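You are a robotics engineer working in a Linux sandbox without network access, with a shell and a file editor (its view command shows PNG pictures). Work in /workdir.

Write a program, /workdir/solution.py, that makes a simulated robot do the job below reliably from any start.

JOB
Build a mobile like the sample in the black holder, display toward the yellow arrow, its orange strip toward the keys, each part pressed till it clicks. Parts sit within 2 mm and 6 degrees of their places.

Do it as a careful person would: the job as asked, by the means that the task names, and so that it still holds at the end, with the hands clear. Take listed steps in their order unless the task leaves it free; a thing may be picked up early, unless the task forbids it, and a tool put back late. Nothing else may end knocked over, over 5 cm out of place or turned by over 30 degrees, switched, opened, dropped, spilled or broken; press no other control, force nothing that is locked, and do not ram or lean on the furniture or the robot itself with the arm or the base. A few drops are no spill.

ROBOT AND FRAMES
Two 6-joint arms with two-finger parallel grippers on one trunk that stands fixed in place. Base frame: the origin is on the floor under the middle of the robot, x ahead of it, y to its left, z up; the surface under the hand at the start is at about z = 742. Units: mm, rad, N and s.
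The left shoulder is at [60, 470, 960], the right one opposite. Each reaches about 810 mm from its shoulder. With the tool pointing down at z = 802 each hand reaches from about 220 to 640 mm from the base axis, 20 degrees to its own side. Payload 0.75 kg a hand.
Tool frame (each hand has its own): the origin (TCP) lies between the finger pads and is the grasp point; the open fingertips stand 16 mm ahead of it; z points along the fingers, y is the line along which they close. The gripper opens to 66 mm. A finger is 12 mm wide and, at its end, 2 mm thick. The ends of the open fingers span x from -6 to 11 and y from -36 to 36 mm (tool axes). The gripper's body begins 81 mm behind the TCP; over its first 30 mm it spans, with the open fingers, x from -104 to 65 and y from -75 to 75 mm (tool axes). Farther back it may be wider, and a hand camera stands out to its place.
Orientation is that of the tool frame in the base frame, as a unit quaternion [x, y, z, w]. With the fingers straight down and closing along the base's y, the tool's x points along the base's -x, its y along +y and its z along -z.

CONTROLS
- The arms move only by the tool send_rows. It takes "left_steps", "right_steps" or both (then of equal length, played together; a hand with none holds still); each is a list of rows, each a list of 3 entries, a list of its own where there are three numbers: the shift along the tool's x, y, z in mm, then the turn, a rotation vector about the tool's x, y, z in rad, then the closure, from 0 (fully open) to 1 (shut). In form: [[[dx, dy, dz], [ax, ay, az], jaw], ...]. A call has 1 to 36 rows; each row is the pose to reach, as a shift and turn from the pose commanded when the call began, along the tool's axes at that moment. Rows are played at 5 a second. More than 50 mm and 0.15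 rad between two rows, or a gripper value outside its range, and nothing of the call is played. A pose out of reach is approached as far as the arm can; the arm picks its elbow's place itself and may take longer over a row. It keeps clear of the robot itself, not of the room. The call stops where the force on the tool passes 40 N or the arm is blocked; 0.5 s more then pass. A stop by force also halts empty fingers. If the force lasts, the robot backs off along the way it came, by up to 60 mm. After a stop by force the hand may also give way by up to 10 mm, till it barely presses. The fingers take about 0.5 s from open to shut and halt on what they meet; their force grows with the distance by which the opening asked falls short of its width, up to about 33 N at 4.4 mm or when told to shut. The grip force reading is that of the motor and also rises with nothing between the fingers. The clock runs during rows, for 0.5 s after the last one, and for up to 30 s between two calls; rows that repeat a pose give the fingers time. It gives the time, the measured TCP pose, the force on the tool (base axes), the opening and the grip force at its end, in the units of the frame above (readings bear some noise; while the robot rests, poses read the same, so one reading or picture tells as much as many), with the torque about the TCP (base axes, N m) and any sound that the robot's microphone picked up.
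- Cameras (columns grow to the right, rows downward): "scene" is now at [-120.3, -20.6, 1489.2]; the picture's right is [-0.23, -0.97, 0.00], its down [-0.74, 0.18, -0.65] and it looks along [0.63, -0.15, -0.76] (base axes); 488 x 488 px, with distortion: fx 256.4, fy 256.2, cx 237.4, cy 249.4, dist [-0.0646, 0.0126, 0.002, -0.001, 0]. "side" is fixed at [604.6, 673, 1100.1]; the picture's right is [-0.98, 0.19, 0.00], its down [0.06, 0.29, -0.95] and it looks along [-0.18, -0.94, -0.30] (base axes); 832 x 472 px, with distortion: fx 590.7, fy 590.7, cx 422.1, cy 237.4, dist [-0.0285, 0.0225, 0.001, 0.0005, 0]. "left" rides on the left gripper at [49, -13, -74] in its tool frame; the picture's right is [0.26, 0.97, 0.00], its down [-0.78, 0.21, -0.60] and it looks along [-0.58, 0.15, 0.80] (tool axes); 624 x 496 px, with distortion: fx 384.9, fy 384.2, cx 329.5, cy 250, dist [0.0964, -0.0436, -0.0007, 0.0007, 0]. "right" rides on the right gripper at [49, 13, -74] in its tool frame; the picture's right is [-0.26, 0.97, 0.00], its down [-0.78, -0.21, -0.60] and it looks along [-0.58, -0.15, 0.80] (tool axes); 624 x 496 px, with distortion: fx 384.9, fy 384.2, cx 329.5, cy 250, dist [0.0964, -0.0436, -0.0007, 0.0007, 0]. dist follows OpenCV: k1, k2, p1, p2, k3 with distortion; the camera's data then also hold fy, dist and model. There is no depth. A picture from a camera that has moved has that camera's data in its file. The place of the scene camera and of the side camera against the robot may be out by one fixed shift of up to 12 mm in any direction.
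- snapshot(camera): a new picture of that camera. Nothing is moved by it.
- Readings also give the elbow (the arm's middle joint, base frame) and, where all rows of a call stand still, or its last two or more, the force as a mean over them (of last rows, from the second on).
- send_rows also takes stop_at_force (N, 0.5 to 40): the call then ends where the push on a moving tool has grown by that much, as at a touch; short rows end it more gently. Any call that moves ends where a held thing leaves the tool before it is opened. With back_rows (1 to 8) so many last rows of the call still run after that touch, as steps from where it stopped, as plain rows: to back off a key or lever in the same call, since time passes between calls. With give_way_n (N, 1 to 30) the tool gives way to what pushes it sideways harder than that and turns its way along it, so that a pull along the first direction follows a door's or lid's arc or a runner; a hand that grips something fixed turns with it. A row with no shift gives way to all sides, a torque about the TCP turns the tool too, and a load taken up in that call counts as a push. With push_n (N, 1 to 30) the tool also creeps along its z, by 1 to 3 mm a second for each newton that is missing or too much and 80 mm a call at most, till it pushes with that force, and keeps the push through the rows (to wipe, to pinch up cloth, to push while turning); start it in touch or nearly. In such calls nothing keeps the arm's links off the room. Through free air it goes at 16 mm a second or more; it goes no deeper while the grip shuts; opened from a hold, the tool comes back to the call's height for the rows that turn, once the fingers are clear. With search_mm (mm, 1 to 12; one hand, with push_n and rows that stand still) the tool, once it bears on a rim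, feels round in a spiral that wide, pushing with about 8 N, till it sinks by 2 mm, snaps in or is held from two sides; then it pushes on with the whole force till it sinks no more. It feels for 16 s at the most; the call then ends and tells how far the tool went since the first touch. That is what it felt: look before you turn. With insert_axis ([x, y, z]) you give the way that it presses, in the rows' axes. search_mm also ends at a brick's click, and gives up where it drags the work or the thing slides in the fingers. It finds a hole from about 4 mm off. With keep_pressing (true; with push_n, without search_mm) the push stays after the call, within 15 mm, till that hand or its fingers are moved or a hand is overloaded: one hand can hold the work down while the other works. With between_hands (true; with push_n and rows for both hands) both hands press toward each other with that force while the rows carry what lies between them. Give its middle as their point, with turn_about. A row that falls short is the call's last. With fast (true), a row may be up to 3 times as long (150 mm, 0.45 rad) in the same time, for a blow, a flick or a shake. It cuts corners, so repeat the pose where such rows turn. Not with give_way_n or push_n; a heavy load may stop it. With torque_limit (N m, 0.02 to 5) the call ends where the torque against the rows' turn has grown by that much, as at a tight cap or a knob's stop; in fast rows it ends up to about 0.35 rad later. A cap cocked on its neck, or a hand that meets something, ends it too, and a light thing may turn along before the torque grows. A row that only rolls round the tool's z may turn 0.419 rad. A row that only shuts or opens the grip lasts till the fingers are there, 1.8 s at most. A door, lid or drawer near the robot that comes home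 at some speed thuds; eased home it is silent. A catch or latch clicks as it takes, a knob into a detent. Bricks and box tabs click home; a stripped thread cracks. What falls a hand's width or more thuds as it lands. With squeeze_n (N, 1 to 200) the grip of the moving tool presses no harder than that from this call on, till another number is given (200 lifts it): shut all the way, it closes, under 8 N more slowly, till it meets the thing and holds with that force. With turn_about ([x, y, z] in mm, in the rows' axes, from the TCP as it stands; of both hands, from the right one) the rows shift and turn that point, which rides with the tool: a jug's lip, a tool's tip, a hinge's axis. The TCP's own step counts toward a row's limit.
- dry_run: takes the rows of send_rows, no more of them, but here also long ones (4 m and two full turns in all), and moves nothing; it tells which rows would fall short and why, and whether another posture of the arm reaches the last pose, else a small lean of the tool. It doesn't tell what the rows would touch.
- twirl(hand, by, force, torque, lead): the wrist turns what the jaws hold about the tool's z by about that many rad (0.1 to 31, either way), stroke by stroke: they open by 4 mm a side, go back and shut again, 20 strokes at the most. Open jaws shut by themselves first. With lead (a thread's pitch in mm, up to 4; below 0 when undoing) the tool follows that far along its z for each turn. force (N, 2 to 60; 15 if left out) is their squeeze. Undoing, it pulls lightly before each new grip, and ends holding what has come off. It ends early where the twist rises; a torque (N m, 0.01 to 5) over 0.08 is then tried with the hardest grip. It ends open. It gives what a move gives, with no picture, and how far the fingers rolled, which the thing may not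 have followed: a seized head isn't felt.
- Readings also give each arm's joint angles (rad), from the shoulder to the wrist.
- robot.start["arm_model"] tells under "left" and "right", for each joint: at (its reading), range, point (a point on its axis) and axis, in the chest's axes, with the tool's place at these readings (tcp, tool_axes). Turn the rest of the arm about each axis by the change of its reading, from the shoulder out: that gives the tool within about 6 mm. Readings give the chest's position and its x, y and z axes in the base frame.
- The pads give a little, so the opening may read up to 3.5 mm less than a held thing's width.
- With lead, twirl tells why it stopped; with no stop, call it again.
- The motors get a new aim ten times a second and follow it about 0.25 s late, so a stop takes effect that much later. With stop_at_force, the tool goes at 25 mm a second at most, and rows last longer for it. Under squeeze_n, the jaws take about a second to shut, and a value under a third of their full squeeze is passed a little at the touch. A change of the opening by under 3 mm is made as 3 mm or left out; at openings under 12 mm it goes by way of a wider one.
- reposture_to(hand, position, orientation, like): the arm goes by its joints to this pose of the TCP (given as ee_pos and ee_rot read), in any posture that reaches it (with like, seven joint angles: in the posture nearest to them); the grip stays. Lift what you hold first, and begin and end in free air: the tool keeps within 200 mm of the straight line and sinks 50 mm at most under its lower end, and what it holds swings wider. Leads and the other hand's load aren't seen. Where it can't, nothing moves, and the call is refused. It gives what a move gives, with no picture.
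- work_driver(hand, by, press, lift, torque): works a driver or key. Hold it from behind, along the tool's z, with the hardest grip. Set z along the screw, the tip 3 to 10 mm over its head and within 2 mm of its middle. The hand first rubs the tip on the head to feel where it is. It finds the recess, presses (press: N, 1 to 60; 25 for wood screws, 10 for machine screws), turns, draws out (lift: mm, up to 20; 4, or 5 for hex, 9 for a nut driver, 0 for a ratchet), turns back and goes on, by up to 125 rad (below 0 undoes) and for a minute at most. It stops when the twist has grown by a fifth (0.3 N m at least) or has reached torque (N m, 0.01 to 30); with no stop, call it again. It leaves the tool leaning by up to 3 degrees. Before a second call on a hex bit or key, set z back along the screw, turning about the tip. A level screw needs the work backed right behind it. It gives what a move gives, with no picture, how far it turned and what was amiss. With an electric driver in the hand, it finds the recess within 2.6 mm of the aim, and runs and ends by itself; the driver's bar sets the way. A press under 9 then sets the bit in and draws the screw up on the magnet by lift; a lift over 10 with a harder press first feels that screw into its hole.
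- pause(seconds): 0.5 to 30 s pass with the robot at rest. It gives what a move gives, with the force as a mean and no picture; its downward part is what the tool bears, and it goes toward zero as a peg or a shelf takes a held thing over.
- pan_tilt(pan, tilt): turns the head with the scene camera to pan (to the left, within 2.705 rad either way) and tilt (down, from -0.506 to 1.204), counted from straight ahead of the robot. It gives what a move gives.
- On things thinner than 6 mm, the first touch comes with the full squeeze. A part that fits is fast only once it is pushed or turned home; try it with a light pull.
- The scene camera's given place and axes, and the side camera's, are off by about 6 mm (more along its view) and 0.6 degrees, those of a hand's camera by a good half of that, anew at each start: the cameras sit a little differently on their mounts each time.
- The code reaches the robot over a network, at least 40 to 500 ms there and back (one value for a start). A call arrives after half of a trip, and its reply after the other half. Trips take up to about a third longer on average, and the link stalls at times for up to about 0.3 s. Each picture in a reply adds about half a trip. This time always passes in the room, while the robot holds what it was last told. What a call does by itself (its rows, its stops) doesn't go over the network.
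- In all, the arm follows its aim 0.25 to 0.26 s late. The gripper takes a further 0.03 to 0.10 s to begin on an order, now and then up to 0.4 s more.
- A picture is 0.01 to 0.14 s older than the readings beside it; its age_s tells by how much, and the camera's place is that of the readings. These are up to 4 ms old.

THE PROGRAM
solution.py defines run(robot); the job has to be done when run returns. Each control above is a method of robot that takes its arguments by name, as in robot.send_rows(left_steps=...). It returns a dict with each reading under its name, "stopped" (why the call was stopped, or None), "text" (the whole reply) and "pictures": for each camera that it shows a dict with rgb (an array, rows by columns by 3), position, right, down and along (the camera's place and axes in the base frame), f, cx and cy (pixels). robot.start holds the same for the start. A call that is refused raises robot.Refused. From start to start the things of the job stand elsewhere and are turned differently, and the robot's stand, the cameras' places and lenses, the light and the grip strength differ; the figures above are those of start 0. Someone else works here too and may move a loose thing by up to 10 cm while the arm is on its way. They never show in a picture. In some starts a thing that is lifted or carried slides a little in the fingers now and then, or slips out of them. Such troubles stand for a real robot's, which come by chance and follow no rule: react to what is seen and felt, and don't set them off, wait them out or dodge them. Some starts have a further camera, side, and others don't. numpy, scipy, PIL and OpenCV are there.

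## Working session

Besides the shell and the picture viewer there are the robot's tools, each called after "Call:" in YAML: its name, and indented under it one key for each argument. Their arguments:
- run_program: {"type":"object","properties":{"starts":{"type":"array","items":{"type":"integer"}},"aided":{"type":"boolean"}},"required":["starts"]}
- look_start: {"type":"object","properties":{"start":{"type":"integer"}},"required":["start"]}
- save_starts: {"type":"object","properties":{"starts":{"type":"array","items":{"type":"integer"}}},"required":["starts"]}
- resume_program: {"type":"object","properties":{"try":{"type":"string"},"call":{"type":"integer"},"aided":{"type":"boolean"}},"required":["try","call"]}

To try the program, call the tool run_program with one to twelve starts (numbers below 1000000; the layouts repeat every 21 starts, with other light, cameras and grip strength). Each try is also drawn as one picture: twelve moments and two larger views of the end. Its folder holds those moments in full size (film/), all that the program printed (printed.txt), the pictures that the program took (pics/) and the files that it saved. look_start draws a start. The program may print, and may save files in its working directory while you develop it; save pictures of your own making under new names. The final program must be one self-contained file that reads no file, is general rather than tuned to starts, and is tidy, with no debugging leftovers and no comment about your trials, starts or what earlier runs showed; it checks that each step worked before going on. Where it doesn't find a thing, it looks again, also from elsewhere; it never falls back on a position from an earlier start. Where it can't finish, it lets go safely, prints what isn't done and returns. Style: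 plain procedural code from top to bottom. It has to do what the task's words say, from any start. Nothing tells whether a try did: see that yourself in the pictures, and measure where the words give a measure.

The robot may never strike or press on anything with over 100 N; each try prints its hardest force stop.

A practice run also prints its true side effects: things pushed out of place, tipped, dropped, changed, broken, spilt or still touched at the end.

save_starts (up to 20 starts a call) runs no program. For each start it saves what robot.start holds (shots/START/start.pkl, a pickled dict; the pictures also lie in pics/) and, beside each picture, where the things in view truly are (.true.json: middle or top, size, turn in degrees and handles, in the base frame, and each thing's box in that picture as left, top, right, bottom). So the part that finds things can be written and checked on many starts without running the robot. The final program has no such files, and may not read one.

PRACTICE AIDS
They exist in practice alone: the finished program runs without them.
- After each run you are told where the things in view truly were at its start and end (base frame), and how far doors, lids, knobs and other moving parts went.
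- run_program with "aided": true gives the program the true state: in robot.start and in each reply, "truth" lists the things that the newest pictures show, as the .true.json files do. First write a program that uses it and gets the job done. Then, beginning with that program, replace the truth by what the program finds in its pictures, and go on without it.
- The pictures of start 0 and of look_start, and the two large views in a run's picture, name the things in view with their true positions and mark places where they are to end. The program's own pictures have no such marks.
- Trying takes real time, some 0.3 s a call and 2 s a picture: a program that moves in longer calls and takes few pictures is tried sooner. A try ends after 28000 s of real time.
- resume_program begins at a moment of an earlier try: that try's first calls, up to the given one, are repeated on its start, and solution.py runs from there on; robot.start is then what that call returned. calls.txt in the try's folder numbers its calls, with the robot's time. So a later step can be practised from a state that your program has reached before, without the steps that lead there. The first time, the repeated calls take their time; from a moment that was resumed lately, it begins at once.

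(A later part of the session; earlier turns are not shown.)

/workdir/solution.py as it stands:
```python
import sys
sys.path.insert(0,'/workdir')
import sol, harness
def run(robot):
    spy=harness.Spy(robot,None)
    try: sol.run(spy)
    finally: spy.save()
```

```bash
cd /workdir; cat src/f_survey.py
```

```text
# ---------------------------------------------------------------- finding the parts

LOOSE_PLAY = (10, 10, 20, 0.1, 0.1, 0.1)
CLOSE_PLAY = (2, 2, 1, 0.01, 0.01, 0.03)
CLEAR_RAY = np.array([0, -0.27, 0.963])


def new_part(name):
    """A part's state: where it lies (None if unknown or held), and the last picture that showed it there."""
    return Record(name=name, kind="cap" if name in KEY_PLACES else name, place=None, seen=None, seated=False,
                  last_spot=None, presses=0)


def look(job, arm):
    return new_view(arm, job.robot.snapshot(camera=arm.hand)["pictures"][arm.hand])


def sightings_of(job, arm):
    return [one for one in job.sightings if one.arm is arm and one.place]


def sight_fingers(job, view):
    """Tie the camera to the open fingertips."""
    arm = view.arm
    fit = fit_edges(view, finger_edges(arm), np.linalg.inv(true_mount(arm)), (4, 4, 4, 0.01, 0.01, 0.01),
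                    (7, 3, 1, 1), masked=False)
    if fit.share > 0.8:
        job.sightings.append(new_sighting(view, fit, "fingers", None))
        calibrate(job)


def sight_load(job, view):
    """Measure how the held part sits in the fingers, and take it out of the picture."""
    arm, load = view.arm, view.arm.load
    if load.part.kind == "cap":
        tool = true_tool(arm, view.joints)
        match = seek_cap(view, tool @ load.pose, load.part.name)
        pose, load.sure = np.linalg.inv(tool) @ match.pose, match.score > 0.7
        job.robot.note("load", (load.part.name, match.score, step_between(load.pose, pose)))  # dev
    else:
        fit = fit_edges(view, EDGES[load.part.kind], np.linalg.inv(true_mount(arm)) @ load.pose,
                        (2, 2, 2, 0.05, 0.05, 0.05), (4, 3, 2, 1, 1))
        pose, load.sure = fit and true_mount(arm) @ fit.pose, fit and fit.share > 0.7
        job.robot.note("load", (load.part.name, fit and fit.share, fit and step_between(load.pose, pose)))  # dev
    if load.sure:
        load.pose = pose
    mask_out(view, part_points(load.part, load.pose, (-0.2, 1.2)))


def on_bench(job, point):
    """Whether a point lies where loose parts can be."""
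    if not job.holder.place:
        return True
    x, y, _ = moved(np.linalg.inv(pose_of(job.holder.place)), point)
    return abs(x) < 430 and -230 < y < 345 and point[0] > 150


def blocked(job, view, point):
    """Whether the sample's stand or the robot's deck lies between the camera and the point."""
    return gap(np.linspace(point, true_camera(view)[:3, 3], 30), furniture(job)[:2]) < 3


def cap_in_sight(view, part, pose):
    pose = np.linalg.inv(true_camera(view)) @ pose
    return np.linalg.norm(pose[:3, 3]) < 350 and in_sight(view, part_points(part, pose, (1,))).all()


def cap_evidence(view, pose, seat, match):
    """A matched cap as equations for the pose, in the camera's frame, of the thing that has it at this seat."""
    points = np.array([(x, y, CAP_SIZE[2]) for x in (-4, 4) for y in (-3, 3)] * 2)
    normals = np.repeat(np.eye(2), 4, axis=0)
    pixels, slopes = pixel_slopes(view, pose, points + seat, normals)
    target = project(view, moved(np.linalg.inv(true_camera(view)) @ match.pose, points))
    return np.c_[slopes, ((target - pixels) * normals).sum(1)]


def joint_fit(pose, evidence):
    return Record(pose=pose, evidence=np.linalg.qr(np.vstack(evidence), mode="r")[:6])


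def find_phone(job, view):
    """A fit of the body in the holder, by its own marks and those of the parts seated on it, or None."""
    body, camera = pose_of(job.parts["body"].place), true_camera(view)
    edges = np.vstack([EDGES["body"]] + [EDGES["display"] + np.r_[SEATS["display"], np.zeros(7)]]
                      * job.parts["display"].seated)
    points = moved(body, edges[:, :3])
    rays = (camera[:3, 3] - points) / (camera[2, 3] - points[:, 2:])
    boxes = obstacles(job, job.holder)
    edges = edges[np.all([gaps(points + rise * rays, boxes) > 0.7 for rise in (1, 3, 5, 7, 9)], axis=0)]
    pose, evidence = np.linalg.inv(camera) @ body, []
    fit = fit_edges(view, edges, pose, CLOSE_PLAY, (2, 1, 1)) if len(edges) else None
    job.robot.note("phone", fit and (fit.share, fit.used.sum()))  # dev
    if fit and fit.share > 0.8:
        pose, evidence = fit.pose, [fit.evidence]
    for key, seat in KEY_PLACES.items():
        guess = camera @ pose @ frame(seat)
        if job.parts[key].seated and cap_in_sight(view, job.parts[key], guess):
            match = fit_cap(view, guess, key)
            job.robot.note("seated", (key, match.score, step_between(guess, match.pose)))  # dev
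            if match.score > 0.88:
                evidence.append(cap_evidence(view, pose, seat, match))
                job.parts[key].seen = view
    return joint_fit(pose, evidence) if evidence else None


def may_be_keypad(job, pose):
    """The body's empty keypad and orange strip can pass for a display."""
    body = job.parts["body"]
    return not body.place or np.linalg.norm(moved(np.linalg.inv(pose_of(body.place)), pose[:3, 3])[:2]) < 20


def search_part(job, view, part, centre, size):
    """Search a square of the mat for one of the large parts."""
    camera, edges = true_camera(view), EDGES[part.kind]
    heights = (-20, 0, 20) if len(sightings_of(job, view.arm)) < 3 else (0,)
    guesses = [search_edges(view, edges, centre + Z * height, size) for height in heights]
    fits = [fit_edges(view, edges, np.linalg.inv(camera) @ guess, LOOSE_PLAY, (8, 4, 2, 1, 1)) for guess in guesses]
    fits = [fit for fit in fits if fit and fit.share > 0.86 and fit.seen > (0.55 if part.place else 0.77)]
    fits = [fit for fit in fits for pose in [camera @ fit.pose]
            if pose[2, 2] > 0.97 and on_bench(job, pose[:3, 3]) and not blocked(job, view, pose[:3, 3])
            and not (part.kind == "display" and may_be_keypad(job, pose))]
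    return max(fits, key=lambda fit: fit.seen, default=None)


def find_large(job, view, part):
    """A fit of the holder or of the loose body, display or cover in this picture, or None."""
    camera = true_camera(view)
    if not part.place:
        ray = camera[:3, :3] @ CLEAR_RAY
        level = job.mat_z + REST_HEIGHT * (part.kind == "display")
        return search_part(job, view, part, camera[:3, 3] + ray * (level - camera[2, 3]) / ray[2], 500)
    guess, edges = np.linalg.inv(camera) @ pose_of(part.place), EDGES[part.kind]
    if in_sight(view, moved(guess, edges[:, :3])).mean() < 0.45:
        return None
    fit = fit_edges(view, edges, guess, CLOSE_PLAY, (3, 2, 1, 1))
    job.robot.note("large", (part.name, fit and fit.share))  # dev
    return fit if fit and fit.share > 0.85 else search_part(job, view, part, part.place.numbers[:3], 260)


def find_caps(job, view, caps):
    """Fits of those of these keycaps that can be read in this picture, by key."""
    camera, matches = true_camera(view), {}
    for part in caps:
        if part.place and cap_in_sight(view, part, pose_of(part.place)):
            match = seek_cap(view, pose_of(part.place), part.name)
            job.robot.note("known", (part.name, match.score, step_between(pose_of(part.place), match.pose), distance(camera, match.pose)))  # dev
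            if match.score > 0.85:
                matches[part.name] = match
    open_keys = [part.name for part in caps if part.name not in matches]
    taken = [one for part in (job.holder, job.parts["body"]) if part.place for one in part_boxes(part)]
    taken += [box(match.pose, (-7, -7, -5), (7, 7, 9)) for match in matches.values()]
    for spot in cap_spots(view, job.mat_z) if open_keys else []:
        if (np.linalg.norm(spot - camera[:3, 3]) < 350 and on_bench(job, spot) and not blocked(job, view, spot)
                and (not taken or gap(spot, taken) > 0)):
            match = read_cap(view, spot)
            if match.score > 0.87 and match.lead > 0.025 and match.key in open_keys:
                matches[match.key] = match
    poses = {key: np.linalg.inv(camera) @ match.pose for key, match in matches.items()}
    return {key: joint_fit(pose, [cap_evidence(view, pose, 0, matches[key])]) for key, pose in poses.items()}


def place_seen(job, view, fit, part):
    """A new place for a part that this fit shows: on the mat, or for the display on its rest."""
    pose = true_camera(view) @ fit.pose
    on_rest = part.kind == "display" and (not job.rest or pose[2, 3] > job.mat_z + REST_HEIGHT / 2)
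    return new_place(job, pose, REST_HEIGHT * on_rest)


def observe(job, arm):
    """Take a picture and enter what it shows into the map; a part that lies elsewhere now gets a new place."""
    view, body = look(job, arm), job.parts["body"]
    if arm.load:
        sight_load(job, view)
    elif arm.width > OPEN - 1 and sum(one.arm is arm and not one.place for one in job.sightings) < 2:
        sight_fingers(job, view)
    loose = [part for part in job.parts.values() if not part.seated and (part.place or not arm.load)]
    found = [(part, find_large(job, view, part)) for part in loose if part.kind != "cap"]
    if body.seated:
        found += [(body, find_phone(job, view))]
    elif not (body.place and body.place.height):
        found += [(job.holder, find_large(job, view, job.holder))]
    if len(sightings_of(job, arm)) >= 2:
        caps = find_caps(job, view, [part for part in loose if part.kind == "cap"])
        found += [(job.parts[key], fit) for key, fit in caps.items()]
    entries = [(part, fit, new_sighting(view, fit, part.kind, part.place or place_seen(job, view, fit, part)))
               for part, fit in found if fit]
    job.sightings += [sighting for _, _, sighting in entries]
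    calibrate(job, 5 if len(sightings_of(job, arm)) < 25 else 2)
    strays = [entry for entry in entries if entry[2].misfit > 9 and not entry[0].seated]
    for part, fit, sighting in strays:
        sighting.place = place_seen(job, view, fit, part)
    if strays:
        calibrate(job)
    for part, _, sighting in entries:
        if sighting.misfit > 9:
            job.sightings = [one for one in job.sightings if one is not sighting]
        else:
            part.place, part.seen = sighting.place, view
            job.rest = part.place if part.place.height == REST_HEIGHT else job.rest
    job.robot.note("observe", ([(part.name, round(sighting.misfit, 1)) for part, _, sighting in entries], [e[0].name for e in strays], arm.errors, job.mat_z, {p.name: p.place.numbers for p in job.parts.values() if p.place}))  # dev
    return view


def view_joints(job, arm, point, reach, novelty=0.0):
    """Joint readings for a steep look at the point from reach mm, or None.

    With novelty, wrist postures that the calibration has not seen yet are preferred.
    """
    known = np.array([one.joints for one in sightings_of(job, arm)] + [np.full(6, 9.0)])
    boxes, choices = furniture(job), []
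    for heading in np.radians(np.arange(0, 360, 15)):
        for lean in np.radians((-10, 5, 18, 32)):
            tool = tool_pose(point, heading, lean, moved(true_mount(arm), CLEAR_RAY * reach))
            joints = joints_for(arm, tool)
            points = hand_points(tool, OPEN)
            if within_range(joints) and gap(points, boxes) > 40 and points[:, 2].min() > job.mat_z + 45:
                fresh = np.linalg.norm((known - joints) * (1, 1, 1, 2, 2, 0.7), axis=1).min()
                cost = 3 * (lean - 0.3) ** 2 + 0.1 * abs(joints - arm.joints).max() - novelty * min(fresh, 1.5)
                choices.append((cost, joints))
    return min(choices, key=lambda choice: choice[0])[1] if choices else None


def look_at(job, arm, point, reach, novelty=0.0):
    joints = view_joints(job, arm, point, reach, novelty)
    if joints is None:
        return None
    go_to(job, arm, joints)
    return observe(job, arm)


def nearest_arm(job, point):
    return min(job.arms.values(), key=lambda arm: np.linalg.norm(np.subtract(SHOULDER[arm.hand], point)))


def find_holder(job):
    for x, y in ((450, 0), (450, -70), (430, 70), (520, 0), (370, 0), (450, -150), (430, 150)):
        for arm in job.arms.values():
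            look_at(job, arm, (x, y, job.mat_z), 340, 0.5)
            if job.holder.place:
                return
    raise Trouble("the holder was not found")


def calibrate_arm(job, arm):
    """Look at the holder and its surroundings in varied postures."""
    for reach in (320, 300, 260, 230, 200, 280, 250, 300):
        look_at(job, arm, job.holder.place.numbers[:3], reach, 1.0)
        if len({one.joints.tobytes() for one in sightings_of(job, arm)}) >= 5:
            return
    raise Trouble(f"the {arm.hand} camera did not see enough to calibrate its arm")


def survey(job, wanted, about):
    """Look over the mat, nearest to the given point first, till the wanted parts all have a place."""
    grid = moved(pose_of(job.holder.place),
                 [(x, y, 0) for x in np.arange(-380, 381, 40) for y in np.arange(-180, 301, 40)])
    grid = grid[(grid[:, 0] > 200) & (gaps(grid, furniture(job)) > 10)]
    looks = np.zeros(len(grid))
    while any(not part.place for part in wanted) and looks.min() < 2:
        busy = min(job.arms.values(), key=lambda arm: abs(tool_now(arm)[1, 3]))
        crossing = np.array([nearest_arm(job, point) is not busy for point in grid])
        index = np.argmin(np.linalg.norm(grid - about, axis=1) + 150 * crossing + 1000 * looks)
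        outward = (grid[index] - about) / max(np.linalg.norm(grid[index] - about), 100) * 50
        view = look_at(job, nearest_arm(job, grid[index]), grid[index] + outward, 290, 0.5)
        covered = np.arange(len(grid)) == index
        if view:
            camera = true_camera(view)
            covered |= np.all([in_sight(view, moved(np.linalg.inv(camera), grid + offset))
                               for offset in (25 * X, -25 * X, 25 * Y, -25 * Y)]
                              + [np.linalg.norm(grid - camera[:3, 3], axis=1) < 335], axis=0)
        looks += covered
```

```bash
cd /workdir; cat src/g_assemble.py
```

```text
# ---------------------------------------------------------------- choosing grips

GRIP_SPOTS = {"body": [(0, y, 1.8) for y in (0, -18, 18, -34, 34)], "display": [(0, 0, 1.7)], "cap": [(0, 0, 3.6)],
              "cover": [(0, y, 1.2) for y in (13.8, -10, 34, -30)]}
PRESS_SPOT = {"display": (0, 0, 4), "cap": (0, 0, 6.6), "cover": (0, 13.8, 5)}
PROUD = {"body": 0.0, "display": 1.0, "cap": 1.2, "cover": 1.0}
DETOUR = 0.5
HEADINGS = np.arange(4) * np.pi / 2
LEANS = np.radians((-32, -26, -20, -14, -8, -3, 3, 8, 14, 20, 26, 32, 35, 38))


def lowest_corner(lean):
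    return TIP - X * np.sign(lean) * 5.85


def tip_pose(point, heading, lean):
    """Tool pose with the fingertips' lowest corner at the point's height, their bearing part right over it."""
    inward = 5.85 * max(0.0, 1 - abs(lean) / 0.61)
    held = lowest_corner(lean) + X * np.sign(lean) * inward
    return tool_pose(np.add(point, Z * inward * np.sin(abs(lean))), heading, lean, held)


def grips(part, skews=(0.0,)):
    """Ways to hold a part: the tool's pose in the part's frame, the opening, and how much less sure the hold is."""
    width, length, _ = SIZES[part.kind]
    spots = GRIP_SPOTS[part.kind]
    return [Record(tool=tip_pose(spot, heading + skew, lean), heading=heading, opening=min(OPEN, across + 12),
                   cost=2 * (lean - 0.05) ** 2 + 3 * abs(skew) + 0.012 * abs(spot[1] - spots[0][1]))
            for heading, side in zip(HEADINGS, (length, width) * 2) for skew in skews
            for across in [side / np.cos(skew) + 11.7 * np.tan(abs(skew))] if across < OPEN - 3.5
            for spot in spots for lean in LEANS]


def work_cost(arm, tool, opening, tall, low=None):
    """How awkward it is to work in this pose and above it; infinite where the arm or the fingers don't get there."""
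    joints = joints_for(arm, tool)
    if not within_range(joints):
        return np.inf
    above, points = joints_for(arm, raised(tool, HOVER)), hand_points(tool, opening)
    room = min(gap(points, tall) - 5, gap(points, low) if low else np.inf)
    if not within_range(above) or room < 1:
        return np.inf
    return 4 * max(0, 0.95 - min(joints[2], above[2])) ** 2 + max(0, 0.7 - joints[4]) ** 2 + 1 / room


def ranked(options):
    return sorted((option for option in options if option[0] < np.inf), key=lambda option: option[0])


def seat_of(job, part):
    base = job.holder if part.kind == "body" else job.parts["body"]
    return pose_of(base.place) @ frame(SEATS[part.name])


def seat_grips(job, part):
    """Cost, arm and grip of each way to hold the part in its seat, the best first."""
    seat, tall = seat_of(job, part), furniture(job)
    return ranked((grip.cost + work_cost(arm, seat @ grip.tool, grip.opening, tall), arm, grip)
                  for arm in job.arms.values() for grip in grips(part))


def on_mat(job, points):
    """Whether these points lie well within the mat and ahead of the robot's deck."""
    x, y, _ = moved(np.linalg.inv(pose_of(job.holder.place)), points).T
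    return abs(x).max() < 255 and y.min() > -190 and points[:, 0].min() > 230


def free_spots(job, part):
    """Cost and pose of free spots on the mat, first those from which one grip takes the part to its seat."""
    tall, low, holder = furniture(job), obstacles(job, part), pose_of(job.holder.place)
    ends = list({(arm.hand, grip.heading, grip.cost // 0.3): (cost, arm, grip)
                 for cost, arm, grip in seat_grips(job, part)[::-1]}.values())
    spots = []
    for x, y, yaw in np.random.default_rng(0).uniform((-220, -150, 0), (220, 130, 2 * np.pi), (8000, 3)):
        pose = holder @ frame((x, y, 0), Z * yaw)
        points = part_points(part, pose)
        room = gap(points, low + tall)
        if room > 10 and on_mat(job, points):
            onward = min(cost + work_cost(arm, pose @ grip.tool, grip.opening, tall, low) for cost, arm, grip in ends)
            spots.append((min(onward, 9) + 3 / room + np.hypot(x, y) / 1000, pose))
        if len(spots) == 300:
            break
    return ranked(spots)


def plan_move(job, part):
    """Arm and grip to pick the part up with, and whether they also serve at its seat."""
    pose, tall, low = pose_of(part.place), furniture(job), obstacles(job, part)
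    ends = seat_grips(job, part)
    starts = ranked((grip.cost + work_cost(arm, pose @ grip.tool, grip.opening, tall, low), arm, grip)
                    for arm in job.arms.values() for grip in grips(part, (0, -0.2, 0.2, -0.42, 0.42)))
    if not starts or not ends:
        raise Trouble(f"no grip reaches the {part.name}")
    plans = ranked((cost + work_cost(arm, pose @ grip.tool, grip.opening, tall, low), arm, grip, True)
                   for cost, arm, grip in ends)
    if not plans or plans[0][0] > starts[0][0] + ends[0][0] + DETOUR:
        spots = free_spots(job, part)[:60]
        plans += [(cost + onward + work_cost(arm, spot @ grip.tool, grip.opening, tall, low) + DETOUR, arm, grip, False)
                  for cost, arm, grip in starts[:50] for onward, spot in spots]
    return ranked(plans + [(99, *starts[0][1:], False)])[0][1:]


# ---------------------------------------------------------------- handling

def hover(job, arm, tool):
    """Go above this tool pose and look."""
    go_to(job, arm, joints_for(arm, raised(tool, HOVER)))
    return observe(job, arm)


def look_closely(job, arm, part, tool):
    """Go above the part for a tool pose given in its frame. Tells whether it still lies where it was thought to."""
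    expected = pose_of(part.place)
    view = hover(job, arm, expected @ tool)
    if part.seen is not view:
        view = look_at(job, nearest_arm(job, expected[:3, 3]), expected[:3, 3], 200, 0.5)
        if not view or part.seen is not view:
            part.place, part.last_spot = None, expected[:3, 3]
        return False
    change = step_between(expected, pose_of(part.place))
    return np.linalg.norm(change[:3]) < 8 and abs(change[5]) < 0.2


def unsettle(job, part):
    """A part that was touched may have shifted, so its next sighting starts afresh."""
    play = (0.7, 0.7, 0.15, 0.007) if part.seated else (100, 100, part.place.play[2], 1)
    part.place = new_place(job, pose_of(part.place), part.place.height, play)


def pick_up(job, part, arm, grip):
    """Grip the part and lift it. Tells whether it was still there to be taken."""
    if not look_closely(job, arm, part, grip.tool):
        return False
    pose = pose_of(part.place)
    tool = pose @ grip.tool
    if gap(hand_points(tool, grip.opening), obstacles(job, part)) < 0.5:
        return False
    arm.jaw = 1 - grip.opening / OPEN
    move_to(job, arm, raised(tool, 9), rest=2)
    miss = lower(job, arm, tool, TIP, 1.0)
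    unsettle(job, part)
    if miss[2] < -1 or np.hypot(*miss[:2]) > 2.5:
        raise Trouble(f"the fingers did not get down to the {part.name}")
    held = np.linalg.inv(tool_now(arm)) @ pose
    held[1, 3] = 0.0
    set_opening(job, arm, 0)
    job.robot.note("grip", (part.name, miss, miss_of(arm, tool, TIP), arm.width, grip.opening))  # dev
    if arm.width < EMPTY:
        raise Trouble(f"the fingers missed the {part.name}")
    arm.load, part.place = Record(part=part, pose=held, sure=False), None
    withdraw(job, arm)
    return True


def let_go(job, arm, height, height_play):
    """Open the fingers a little over the part, which then lies at this height above the mat, and rise."""
    load, opening = arm.load, min(OPEN, arm.width + 7)
    pose = tool_now(arm) @ load.pose
    set_opening(job, arm, opening)
    if arm.width < opening - 2:
        set_opening(job, arm, 0)
        raise Trouble(f"the fingers had no room to let go of the {load.part.name}")
    arm.load, load.part.place = None, new_place(job, pose, height, (100, 100, height_play, 1))
    withdraw(job, arm)


def touch_down(job, arm, tool, point, tolerance):
    """Lower a point of the tool till it bears lightly about where this pose has it."""
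    lower(job, arm, raised(tool, -1), point, tolerance)
    push(job, arm, point, (4,))


def put_aside(job, arm):
    """Lay the held part on a free spot of the mat."""
    for _ in range(3):
        tall, low, held = furniture(job), obstacles(job), np.linalg.inv(arm.load.pose)
        spots = ranked((cost + work_cost(arm, spot @ held, min(OPEN, arm.width + 14), tall, low), spot)
                       for cost, spot in free_spots(job, arm.load.part))
        if not spots:
            raise Trouble(f"there is no free spot for the {arm.load.part.name}")
        pose = spots[0][1]
        hover(job, arm, pose @ held)
        if gap(part_points(arm.load.part, pose), obstacles(job)) > 8:
            break
    tool, middle = pose @ np.linalg.inv(arm.load.pose), arm.load.pose[:3, 3]
    move_to(job, arm, raised(tool, 7))
    lower(job, arm, raised(tool, -0.5), middle, 3.0)
    let_go(job, arm, 0.0, 0.15)


def set_in(job, arm):
    """Lay the held part into its seat. Tells whether it got there; if not it is still held."""
    load, part = arm.load, arm.load.part
    hover(job, arm, seat_of(job, part) @ np.linalg.inv(load.pose))
    if not load.sure:
        return False
    pose = raised(seat_of(job, part), PROUD[part.kind])
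    tool, middle, boxes = pose @ np.linalg.inv(load.pose), load.pose[:3, 3], obstacles(job)
    fall = next((height for height in np.arange(0, 8, 0.25)
                 if gap(hand_points(raised(tool, height), arm.width + 7), boxes) > 0.8), 8)
    move_to(job, arm, raised(tool, fall + 8))
    if fall:
        miss = lower(job, arm, raised(tool, fall), middle, 0.6)
    else:
        for _ in range(3):
            touch_down(job, arm, tool, middle, 0.8)
            slide(job, arm, tool, middle, 0.3)
            miss = miss_of(arm, tool, middle)
            if miss[2] > -1.6:
                break
    job.robot.note("set_in", (part.name, fall, miss, step_between(pose, tool_now(arm) @ load.pose)))  # dev
    if part.kind != "body":
        unsettle(job, job.parts["body"])
    if np.hypot(*miss[:2]) > 1.2 or miss[2] < -1.6 or (fall and miss[2] > 0.9):
        withdraw(job, arm)
        return False
    let_go(job, arm, pose[2, 3] - job.mat_z, 0.3)
    part.presses = 0
    return True


def move_part(job, part):
    """Take a loose part to its seat, or to a spot where it can be gripped better."""
    arm, grip, direct = plan_move(job, part)
    job.robot.note("plan", (part.name, arm.hand, direct, grip.heading, grip.cost, step_of(grip.tool), pose_of(part.place)))  # dev
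    if pick_up(job, part, arm, grip) and not (direct and any(set_in(job, arm) for _ in range(5))):
        put_aside(job, arm)


def in_seat(job, part):
    """Whether the part lies near enough to its seat to be eased in and pressed."""
    offset = step_between(seat_of(job, part), pose_of(part.place))
    return np.hypot(*offset[:2]) < 4 and abs(offset[2]) < 4 and abs(offset[5]) < 0.25


def press(job, part):
    """Press a part that lies in its seat till it clicks, with the corner of the shut fingertips."""
    seat, tall = seat_of(job, part), furniture(job)
    options = ranked((work_cost(arm, seat @ tool, OPEN, tall) + 2 * (lean - 0.1) ** 2
                      + 0.5 * abs(joints_for(arm, seat @ tool) - arm.joints).max(), arm, tool, lowest_corner(lean))
                     for arm in job.arms.values() for heading in HEADINGS for lean in LEANS if abs(lean) > 0.1
                     for tool in [tool_pose(PRESS_SPOT[part.kind], heading, lean, lowest_corner(lean))])
    _, arm, tool, corner = options[0]
    if not look_closely(job, arm, part, tool) or not in_seat(job, part):
        return
    pose, seat, clicks = pose_of(part.place), seat_of(job, part), job.clicks
    job.robot.note("lies", (part.name, part.presses, step_between(seat, pose)))  # dev
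    part.presses += 1
    arm.jaw = 1.0
    move_to(job, arm, raised(pose @ tool, 7), rest=3)
    touch_down(job, arm, pose @ tool, corner, 0.6)
    job.robot.note("touch", (part.name, miss_of(arm, pose @ tool, corner)))  # dev
    if np.hypot(*step_between(seat, pose)[:2]) > 0.6:
        slide(job, arm, seat @ np.linalg.inv(pose) @ tool_now(arm), corner, 0.35)
    for forces in ((10, 16), (20, 24), (28, 32)):
        push(job, arm, corner, forces)
        job.robot.note("push", (part.name, forces, miss_of(arm, seat @ tool, corner), job.clicks - clicks))  # dev
        if job.clicks > clicks:
            part.seated = True
            break
    unsettle(job, part)
    unsettle(job, job.parts["body"])
    withdraw(job, arm)


def check_body(job, body):
    """The body has no catch: it is home when it lies flat between the holder's brackets."""
    _, arm, grip = min(seat_grips(job, body), key=lambda way: distance(tool_now(way[1]), seat_of(job, body)))
    if look_closely(job, arm, body, grip.tool):
        offset = step_between(seat_of(job, body), pose_of(body.place))
        job.robot.note("lies", (body.name, 0, offset))  # dev
        body.seated = np.hypot(*offset[:2]) < 1.5 and abs(offset[2]) < 1 and abs(offset[5]) < 0.025
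        body.presses = MOST_PRESSES


# ---------------------------------------------------------------- the job

MOST_PRESSES = 3


def recover(job):
    """After a step that went wrong, get each hand empty and clear of the work."""
    for arm in job.arms.values():
        if moved(tool_now(arm), TIP)[2] < job.mat_z + 45:
            if not arm.load and arm.width > EMPTY:
                set_opening(job, arm, arm.width + 4)
            withdraw(job, arm)
        if arm.load:
            put_aside(job, arm)


def fit_part(job, part):
    """Work on one part, a step at a time as its state asks, till it is home."""
    troubled = False
    for _ in range(20):
        try:
            job.robot.tag = part.name  # dev
            if troubled:
                recover(job)
            troubled = False
            if not part.place:
                survey(job, [part], job.holder.place.numbers[:3] if part.last_spot is None else part.last_spot)
                if not part.place:
                    break
            elif not in_seat(job, part) or part.presses >= MOST_PRESSES:
                move_part(job, part)
            elif part.kind == "body":
                check_body(job, part)
            else:
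                press(job, part)
        except Trouble as trouble:
            print(f"{part.name}: {trouble}")
            troubled = True
        if part.seated:
            return
    raise Trouble(f"the {part.name} could not be " + ("fitted" if part.place else "found"))


def run(robot):
    job = Record(robot=robot, arms={hand: new_arm(robot.start, hand) for hand in SHOULDER}, places=[], sightings=[],
                 mat_z=MAT_Z, holder=new_part("holder"), parts={name: new_part(name) for name in SEATS}, rest=None,
                 clicks=0)
    job = robot.resumed(job)  # dev
    try:
        for arm in job.arms.values():
            anchor(job, arm)
        if not job.holder.place:  # dev-block
            find_holder(job)
            for arm in job.arms.values():
                calibrate_arm(job, arm)
            survey(job, job.parts.values(), job.holder.place.numbers[:3])
        for part in job.parts.values():
            if part.seated: continue  # dev
            robot.checkpoint(job, part.name)  # dev
            fit_part(job, part)
    except Trouble as trouble:
        print(f"Stopped: {trouble}. Not fitted:", ", ".join(part.name for part in job.parts.values() if not part.seated))
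    try:
        recover(job)
        for arm in job.arms.values():
            park(job, arm)
    except Trouble as trouble:
        print(f"The hands are not clear: {trouble}")
```

```bash
cd /workdir; cat ana.py harness.py build.py dbg.py show.py t19.py ed.py
```

```text
import sys,pickle,numpy as np,glob,os
from sol import *
np.set_printoptions(precision=1,suppress=True,linewidth=200)
D4=np.array([1,1,1,57.3]); D6=np.array([1,1,1,57.3,57.3,57.3])
def notes(run):
    f=f'runs/{run}/notes.pkl'
    if not os.path.exists(f):
        L=pickle.load(open(f'runs/{run}/log.pkl','rb'))
        for n,k,r,tag in L:
            if isinstance(r,dict) and 'pictures' in r: r['pictures']={c:{a:b for a,b in p.items() if a!='rgb'} for c,p in r['pictures'].items()}
        pickle.dump(L,open(f,'wb'))
    return pickle.load(open(f,'rb'))
f=lambda a:'('+' '.join('%.1f'%x for x in a)+')'
def lean_of(g): 
    T=frame(g[:3],g[3:]); h=T[:2,0]/np.linalg.norm(T[:2,0]); return np.degrees(np.arcsin(T[:2,2]@h))
def story(run,only=None):
    line=''
    for n,k,r,tag in notes(run):
        if only and tag not in only: continue
        if n=='plan': print(line); line=f"@{k['n']} {r[0]} {r[1][0]}{'!' if r[2] else '~'} h{np.degrees(r[3]):.0f} l{lean_of(r[5]):.0f}"
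        elif n=='grip': line+=f" grip{f(r[2][:3])}w{r[3]}"
        elif n=='load': line+=f" L{r[1] or 0:.2f}{f((r[2]*D6)[[0,1,2,5]]) if r[2] is not None else ''}"
        elif n=='set_in': line+=f" in{r[1]}{f((r[3]*D6)[[0,1,2,5]])}"
        elif n=='lies': line+=f" lies{f((r[2]*D6)[[0,1,5]])}"
        elif n=='touch': line+=f" t{f(r[1][:3])}"
        elif n=='push': line+=f" {r[1][-1]}:{r[2][2]:.1f}{'*'*r[3]}"
        elif isinstance(r,dict) and r.get('stopped'): line+=' STOP '+r['stopped']
        elif isinstance(r,dict) and 'text' in r and n!='start':
            h=[l for l in r['text'].split('\n') if l.startswith('heard') and l!='heard: snap']
            if h: line+=' '+h[0]
    print(line)
if __name__=='__main__': story(sys.argv[1],sys.argv[2:])
# dev only: logs every call of the program
import pickle, time, numpy as np
class Spy:
    def __init__(s,robot,ck=None): s._r=robot; s.start=robot.start; s.Refused=robot.Refused; s.log=[('start',{},robot.start,'')]; s.tag=''; s.t0=time.time(); s.ck=ck; s.n=0
    def __getattr__(s,n):
        f=getattr(s._r,n)
        def call(**k):
            r=f(**k); s.n+=1; s.log.append((n,k,r,s.tag)); return r
        return call
    def note(s,n,x): s.log.append((n,{'n':s.n},pickle.loads(pickle.dumps(x)),s.tag))
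    def resumed(s,job):
        if not s.ck: return job
        job=pickle.load(open('/workdir/runs/'+s.ck,'rb')); job.robot=s; s.n=job.n
        import sol; sol.take_reading(job,{**s.start,'text':''}) if 'left_ee_pos' in s.start else None
        return job
    def checkpoint(s,job,name):
        name={'*':'star','#':'hash'}.get(name,name); parts=[job.holder,*job.parts.values()]; seen=[p.seen for p in parts]
        for p in parts: p.seen=None
        job.robot=None; job.n=s.n; pickle.dump(job,open(f'ck_{name}.pkl','wb')); job.robot=s
        for p,v in zip(parts,seen): p.seen=v
        s.note('checkpoint',name); s.job=job
    def save(s):
        if hasattr(s,'job'): s.checkpoint(s.job,'last')
        pickle.dump(s.log,open('log.pkl','wb')); print('calls',s.n,'real %.0fs cpu %.0fs'%(time.time()-s.t0,time.process_time()))
import glob,re,sys,shutil
def source(): return ''.join(open(f).read() for f in sorted(glob.glob('/workdir/src/*.py'))).rstrip()+'\n'
def final():
    out=[]; indent=None
    for line in source().split('\n'):
        depth=len(line)-len(line.lstrip())
        if indent is not None and depth<=indent: indent=None
        if line.endswith('# dev-block'): indent=depth; continue
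        if line.endswith('# dev'): continue
        out.append(line[4:] if indent is not None else line)
    return '\n'.join(out)
def dev(ck=None):
    open('/workdir/sol.py','w').write(source())
    open('/workdir/solution.py','w').write(f'''import sys
sys.path.insert(0,'/workdir')
import sol, harness
def run(robot):
    spy=harness.Spy(robot,{ck!r})
    try: sol.run(spy)
    finally: spy.save()
''')
if __name__=='__main__':
    if sys.argv[1:]==['final']: open('/workdir/solution.py','w').write(final())
    else: dev(*sys.argv[1:])
import build; open('/workdir/sol.py','w').write(build.source())
from sol import *
import sol, pickle, time, sys
from plot import grid, panel
np.set_printoptions(precision=2,suppress=True,linewidth=170)
def draw(im,view,edges,pose,col=(255,0,255),k=1):
    for u in project(view,moved(pose,edges[:,:3])): cv2.circle(im,tuple(np.round((u+.5)*k-.5).astype(int).tolist()),0 if k==1 else 1,col,-1)
def base(view):
    im=(np.clip(view.rgb/255,0,1)**0.75*255).astype(np.uint8)
    c,_=cv2.findContours(view.free,cv2.RETR_LIST,cv2.CHAIN_APPROX_SIMPLE); cv2.drawContours(im,c,-1,(255,128,0))
    return im
def load(run):
    L=pickle.load(open(f'/workdir/runs/{run}/log.pkl','rb')); st=L[0][2]
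    job=Record(arms={h:new_arm(st,h) for h in ('left','right')},places=[],sightings=[],mat_z=MAT_Z)
    P=[]; last=st; T={}
    for n,k,r,tag in L:
        if not isinstance(r,dict): continue
        for t in r.get('truth',[]): T[t['name']]=t
        if 'left_width' in r: last=r
        if n=='snapshot' and k['camera'] in job.arms: P.append((k['camera'],r['pictures'][k['camera']],last,tag,r.get('truth')))
    return L,job,P,T
def mk(job,p):
    arm=job.arms[p[0]]; arm.width=p[2][p[0]+'_width']; return new_view(arm,p[1])
NAMES={'body':'keypad phone body','display':'small display','cover':'red front cover'}
KEYS=dict(zip('call end one two three four five six seven eight nine star zero hash'.split(),'call end 1 2 3 4 5 6 7 8 9 * 0 #'.split()))
RUNS=['010_start%d'%s for s in (0,1,3,5,8,13,15,16,18,20)]
def views(run,job):
    L=pickle.load(open(f'/workdir/runs/{run}/log.pkl','rb')); last=L[0][2]; out=[]
    for n,k,r,tag in L:
        if not isinstance(r,dict): continue
        if 'left_width' in r: last=r
        if n=='snapshot' and k['camera'] in job.arms:
            arm=job.arms[k['camera']]; arm.width=last.get(k['camera']+'_width',66); v=new_view(arm,r['pictures'][k['camera']]); v.tag=tag; v.width=arm.width; out.append(v)
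    return out
def ck(path): 
    job=pickle.load(open('/workdir/runs/'+path,'rb')); job.robot=Record(note=lambda *a:None); return job
DEG=np.array([1,1,1,57.3,57.3,57.3])
def drawfit(v,edges,fit,k=2):
    im=cv2.resize(base(v),None,fx=k,fy=k); e=edges[fit.used]
    draw(im,v,e[fit.agree],fit.pose,(0,255,0),k); draw(im,v,e[~fit.agree],fit.pose,(255,0,0),k); return im[...,::-1].copy()
import sys,glob,cv2,numpy as np
run=sys.argv[1]; fs=sorted(glob.glob(f'/workdir/runs/{run}/pics/*.png'),key=lambda f:int(f.split('/')[-1].split('_')[0]))
fs=[f for f in fs if not f.split('/')[-1].startswith('000') and ('left' in f or 'right' in f)]
sel=eval('fs['+sys.argv[2]+']') if ':' in sys.argv[2] else [fs[int(i)] for i in sys.argv[2].split(',')]
crop=eval(sys.argv[3]) if len(sys.argv)>3 else (0,0,624,496); k=float(sys.argv[4]) if len(sys.argv)>4 else 1; n=int(sys.argv[5]) if len(sys.argv)>5 else 3
ims=[]
for f in sel:
    im=cv2.imread(f)[crop[1]:crop[3],crop[0]:crop[2]]; im=((im/255)**0.75*255).astype(np.uint8)
    im=cv2.resize(im,None,fx=k,fy=k,interpolation=cv2.INTER_CUBIC if k>1 else cv2.INTER_AREA); cv2.putText(im,f.split('/')[-1][:-4],(3,14),0,.45,(0,255,255)); ims.append(im)
from plot import grid; grid(ims,n,'/workdir/tmp/a.png'); print(len(fs))
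from dbg import *
import json,glob
def truth(s):
    T={}
    for f in glob.glob(f'/workdir/shots/{s}/pics/*.true.json'):
        for t in json.load(open(f))['things']: T[t['name']]=t
    return T
def short(n):
    for k,v in NAMES.items():
        if v==n: return k
    return KEYS[n.split()[0]]
if __name__=='__main__':
  for s in range(21):
    T=truth(s); out=[]
    for n,t in T.items():
        k=short(n); part=new_part(k)
        P=frame((*t['centre'][:2],t['foot_top_z'][0]),Z*np.radians(t['yaw']))
        best=(99,)
        for hand in SHOULDER:
            for h in ((np.pi/2,-np.pi/2) if k in('body','cover') else (0,np.pi/2,np.pi,-np.pi/2)):
                for l in range(-60,61,2):
                    j=inverse(hand,P@tip_pose(Z*3,h,np.radians(l)))
                    if within_range(j) and abs(l)<best[0]: best=(abs(l),l,hand[0])
        d=min(np.hypot(P[0,3]-60,P[1,3]-y) for y in (470,-470))
        if best[0]>22: out.append(f"{k}({P[0,3]:.0f},{P[1,3]:.0f}) d{d:.0f} {best[0]}")
    print(s,'missing',set(SEATS)-{short(n) for n in T},out)
def sub(f,a,b,n=1):
    import glob
    f=glob.glob(f'/workdir/src/{f}*.py')[0]; s=open(f).read(); assert a in s,(f,a); open(f,'w').write(s.replace(a,b,n))
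```

```bash
cd /workdir; export OPENBLAS_NUM_THREADS=1; python build.py; python ana.py 022_start0 | cut -c1-260; echo; python ana.py 022_start5 | cut -c1-260 | head -8; echo; python ana.py 022_start2 | cut -c1-400
```

```text
@76 body l! h90 l32 grip(0.7 -1.4 -0.8)w56.8 L0.94(0.2 -0.0 -0.1 0.1) in0.0(-0.1 -0.1 -0.2 0.0) lies(-0.1 -0.9 -0.1)
@110 display l! h0 l38
@119 display l! h0 l38
@148 display l! h0 l38
@159 display l! h0 l38
@226 display l! h0 l38
@243 display l! h0 l38
@276 display l! h0 l38
@341 display l! h0 l38
@404 display l! h0 l38
@472 display l! h0 l38


@88 body l! h90 l35 grip(0.2 -0.3 0.9)w56.8 L0.97(0.0 -0.5 -0.8 0.2) in0.0(0.0 0.0 -1.2 -0.2) lies(0.4 0.2 -0.3)
@118 display l~ h90 l38
@122 display l~ h90 l38
@126 display l~ h90 l38
@130 display l~ h90 l38
@134 display l~ h90 l38
@138 display l~ h90 l38


@87 body l! h90 l26 grip(0.4 -0.8 0.8)w56.9 L0.94(0.0 -0.3 -0.3 -0.0) in0.0(-0.1 -0.3 -0.4 0.0) lies(-0.2 -0.4 0.1)
@122 display r! h90 l35
@139 display l! h0 l38
@152 display l! h0 l38
@160 display l! h0 l38
@170 display l! h0 l38
@178 display l! h0 l38
@190 display l! h0 l38 grip(0.1 -0.7 -0.1)w38.6 L0.81(-0.1 -0.4 0.1 0.0) in0.0(-0.0 -0.3 -0.4 -0.1)
```

```bash
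cd /workdir; export OPENBLAS_NUM_THREADS=1; python ana.py 022_start10 | cut -c1-400; echo; python ana.py 022_start4 | cut -c1-300; echo;  python ana.py 022_start13 | cut -c1-300
```

```text
@52 body r! h90 l32 grip(-1.6 -0.6 0.3)w56.8 L0.97(-0.2 -0.7 -0.4 0.0) in0.0(-0.3 -0.3 -0.1 -0.1) lies(0.1 0.2 0.3)
@84 display l~ h0 l8 grip(-0.0 0.1 1.6)w39.0 L1.00(-0.2 -0.6 0.9 -0.0)
@116 display r! h180 l26 grip(0.3 -1.2 -0.9)w38.8 L0.91(-0.2 -0.4 -0.2 -0.0) in0.0(-0.2 0.6 -0.4 -0.2) lies(0.1 -0.3 0.2) t(1.6 1.0 -0.3) 16:-0.1 24:1.3*
@172 call r! h180 l20 grip(1.1 0.4 0.7)w10.3 L0.76(-0.4 -0.3 -0.0 -1.0) in0.0(-0.3 -0.1 -1.7 -0.0) lies(-0.2 0.1 0.6) t(0.1 -0.5 0.6) 16:1.0*
@208 end r! h180 l14
@214 end r! h180 l14 grip(1.3 0.7 1.7)w10.3 L0.80(0.9 -0.3 -0.0 -0.7) in0.0(0.2 -0.1 -1.6 -0.1) lies(-0.4 0.1 0.2) t(0.6 -0.1 0.9) 16:1.2*
@253 1 r! h180 l20 grip(0.1 0.1 -0.0)w10.3 L0.89(0.7 -0.2 -0.0 -0.5) in4.0(0.4 0.2 4.5 0.1) lies(-0.1 -0.3 0.1) t(-0.1 0.8 0.5) 16:1.2*
@295 2 r~ h270 l8 grip(-0.4 -0.3 0.3)w13.9 L0.89(0.2 0.8 0.0 -0.6)
@320 2 r! h180 l14
@325 2 r! h180 l14
@329 2 r! h180 l14
@333 2 r! h180 l14 grip(0.9 1.2 -1.0)w10.3 L0.79(0.4 -0.2 0.0 0.1) in1.75(-0.2 -0.3 2.8 0.1) lies(0.2 0.1 -0.1) t(0.2 -0.3 0.4) 16:0.1 24:1.5*
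@379 3 r! h90 l14 grip(-0.3 0.2 -0.3)w13.9 L0.86(-0.3 0.1 -0.0 0.1) in3.75(0.2 0.5 3.3 -0.2) lies(0.3 0.3 -0.1) t(-0.3 0.4 1.0) 16:0.4 24:1.5*
@424 4 r! h90 l20 grip(0.6 0.2 0.2)w13.9 L0.89(-0.3 -0.7 -0.0 0.4) in0.0(-0.2 0.0 -1.5 -0.3) lies(0.2 -0.2 0.6) t(-0.7 -1.6 0.4) 16:0.3 24:1.1 32:1.4 lies(0.2 0.2 1.4) t(0.1 0.4 1.6) 16:1.1 24:1.5 32:1.8 lies(0.2 0.2 1.5) t(-0.2 0.1 1.8) 16:1.2 24:1.5 32:1.7
@503 4 r! h90 l26 grip(-0.2 0.1 0.7)w13.9 L0.86(-0.3 -1.1 0.0 0.5) in0.0(-0.4 -0.4 -2.4 0.1) lies(0.2 0.2 1.4) t(0.2 -0.5 1.8) 16:1.2 24:1.5 32:1.8 lies(0.2 0.2 1.4) t(0.9 0.8 1.6) 16:1.2 24:1.5 32:1.9 lies(0.2 0.2 1.5) t(0.7 0.0 1.9) 16:1.2 24:1.5 32:1.7
@585 4 r! h90 l26 grip(-0.3 -1.1 0.3)w13.7 L0.76(0.1 -0.3 0.0 -0.2) in0.0(-0.3 -0.3 0.1 -0.1) lies(0.2 0.2 1.2) t(0.8 -0.1 1.7) 16:1.0 24:1.4 32:1.7 lies(0.2 0.2 1.4) t(0.3 -0.8 1.8) 16:1.1 24:1.4 32:1.7 lies(0.2 0.2 1.3) t(0.3 -0.8 1.7) 16:1.0 24:1.3 32:1.6
@660 4 r! h90 l26 grip(0.2 -0.4 0.6)w13.7 L0.75(-0.0 -0.1 0.0 -0.3) in0.0(-0.4 -0.1 0.0 0.1) lies(0.2 0.2 1.3) t(0.2 -0.5 1.5) 16:1.0 24:1.3 32:1.8 lies(0.2 0.2 1.3) t(0.4 -0.7 1.7) 16:1.0 24:1.3 32:1.5 lies(0.2 0.2 1.4) t(-0.0 0.2 1.5) 16:1.0 24:1.3 32:1.7
@743 4 r! h90 l26 grip(0.4 -0.1 1.2)w13.9 L0.81(0.0 -0.4 -0.0 -0.3) in0.25(-0.3 0.0 0.2 0.2) lies(0.2 0.2 1.4) t(1.1 -0.0 1.5) 16:1.1 24:1.5 32:1.6 lies(0.2 0.2 1.4) t(1.1 -0.5 1.6) 16:1.2 24:1.5 32:1.7 lies(0.2 0.2 1.5) t(1.2 -0.2 1.6) 16:1.1 24:1.4 32:1.8


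@101 body l! h270 l14 grip(-0.9 0.9 -1.3)w56.8 L0.95(0.0 0.3 -1.6 -0.1) in0.0(0.1 0.2 -1.1 0.0) lies(0.3 0.1 0.0)
@136 display l! h180 l3 grip(0.8 -0.7 1.0)w38.7 L1.00(0.2 -0.6 0.8 0.2) in2.0(-0.0 -0.3 1.4 -0.2) lies(0.5 -0.3 0.1) t(-0.6 -0.2 1.0) 16:1.7*
@169 call l! h90 l20 grip(0.8 -0.3 0.4)w13.9 L0.81(-0.2 -0.0 0.0 0.0) in2.0(-0.4 0.0 1.5 -0.2) lies(-0.0 0.0 0.0) t(-0.4 -0.5 1.3) 16:2.0*
@202 end l! h270 l14 grip(0.9 -0.8 0.5)w13.9 L0.86(0.4 -0.2 0.0 0.3) in2.75(0.0 0.0 3.2 -0.2) lies(0.1 -0.5 -0.1) t(-0.6 0.2 1.5) 16:1.9*
@245 1 r! h90 l35 grip(0.9 0.4 1.4)w13.9 L0.90(-0.2 0.3 -0.0 0.4) in0.0(-0.1 -0.2 -1.8 0.0) lies(-0.3 -0.0 -0.1) t(0.5 -0.5 1.6) 16:1.5 24:2.2*


@78 body r! h270 l3 grip(-0.8 -0.4 0.6)w56.9 L0.99(0.6 0.9 -1.0 -0.4) in0.0(0.2 0.7 -0.9 -0.1) lies(0.2 0.7 -0.1)
@113 display l~ h90 l26 grip(-0.7 0.2 1.2)w44.7 L0.94(0.2 -0.0 -0.9 0.2)
@140 display r! h90 l8 grip(-0.1 1.2 0.0)w44.9 L1.00(-0.3 -0.8 -0.1 -0.1) in0.0(-0.2 -0.1 -0.5 -0.3) lies(0.1 -0.6 0.1) t(0.5 0.2 0.4) 16:0.3 24:1.3*
@205 call r! h180 l3 grip(0.4 0.7 0.6)w10.1 L0.91(-0.2 -0.3 0.0 -0.2) in0.0(0.0 0.2 -1.7 0.1) lies(-0.0 -0.4 0.4) t(-0.5 0.2 1.5) 16:0.8 24:1.8*
@246 end r! h90 l20 grip(-0.4 -0.0 -0.2)w13.8 L0.89(-0.2 0.2 -0.0 -0.1) in2.0(-0.1 0.1 2.0 -0.2) lies(0.2 0.0 -0.3) t(0.2 0.0 1.3) 16:1.2 24:2.1*
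@289 1 r! h180 l3 grip(-0.1 0.8 0.3)w10.1 L0.85(0.2 -0.4 0.0 0.1) in4.25(-0.5 0.1 4.2 -0.2) lies(0.3 -0.0 -0.2) t(-0.1 0.1 1.5) 16:1.5*
```

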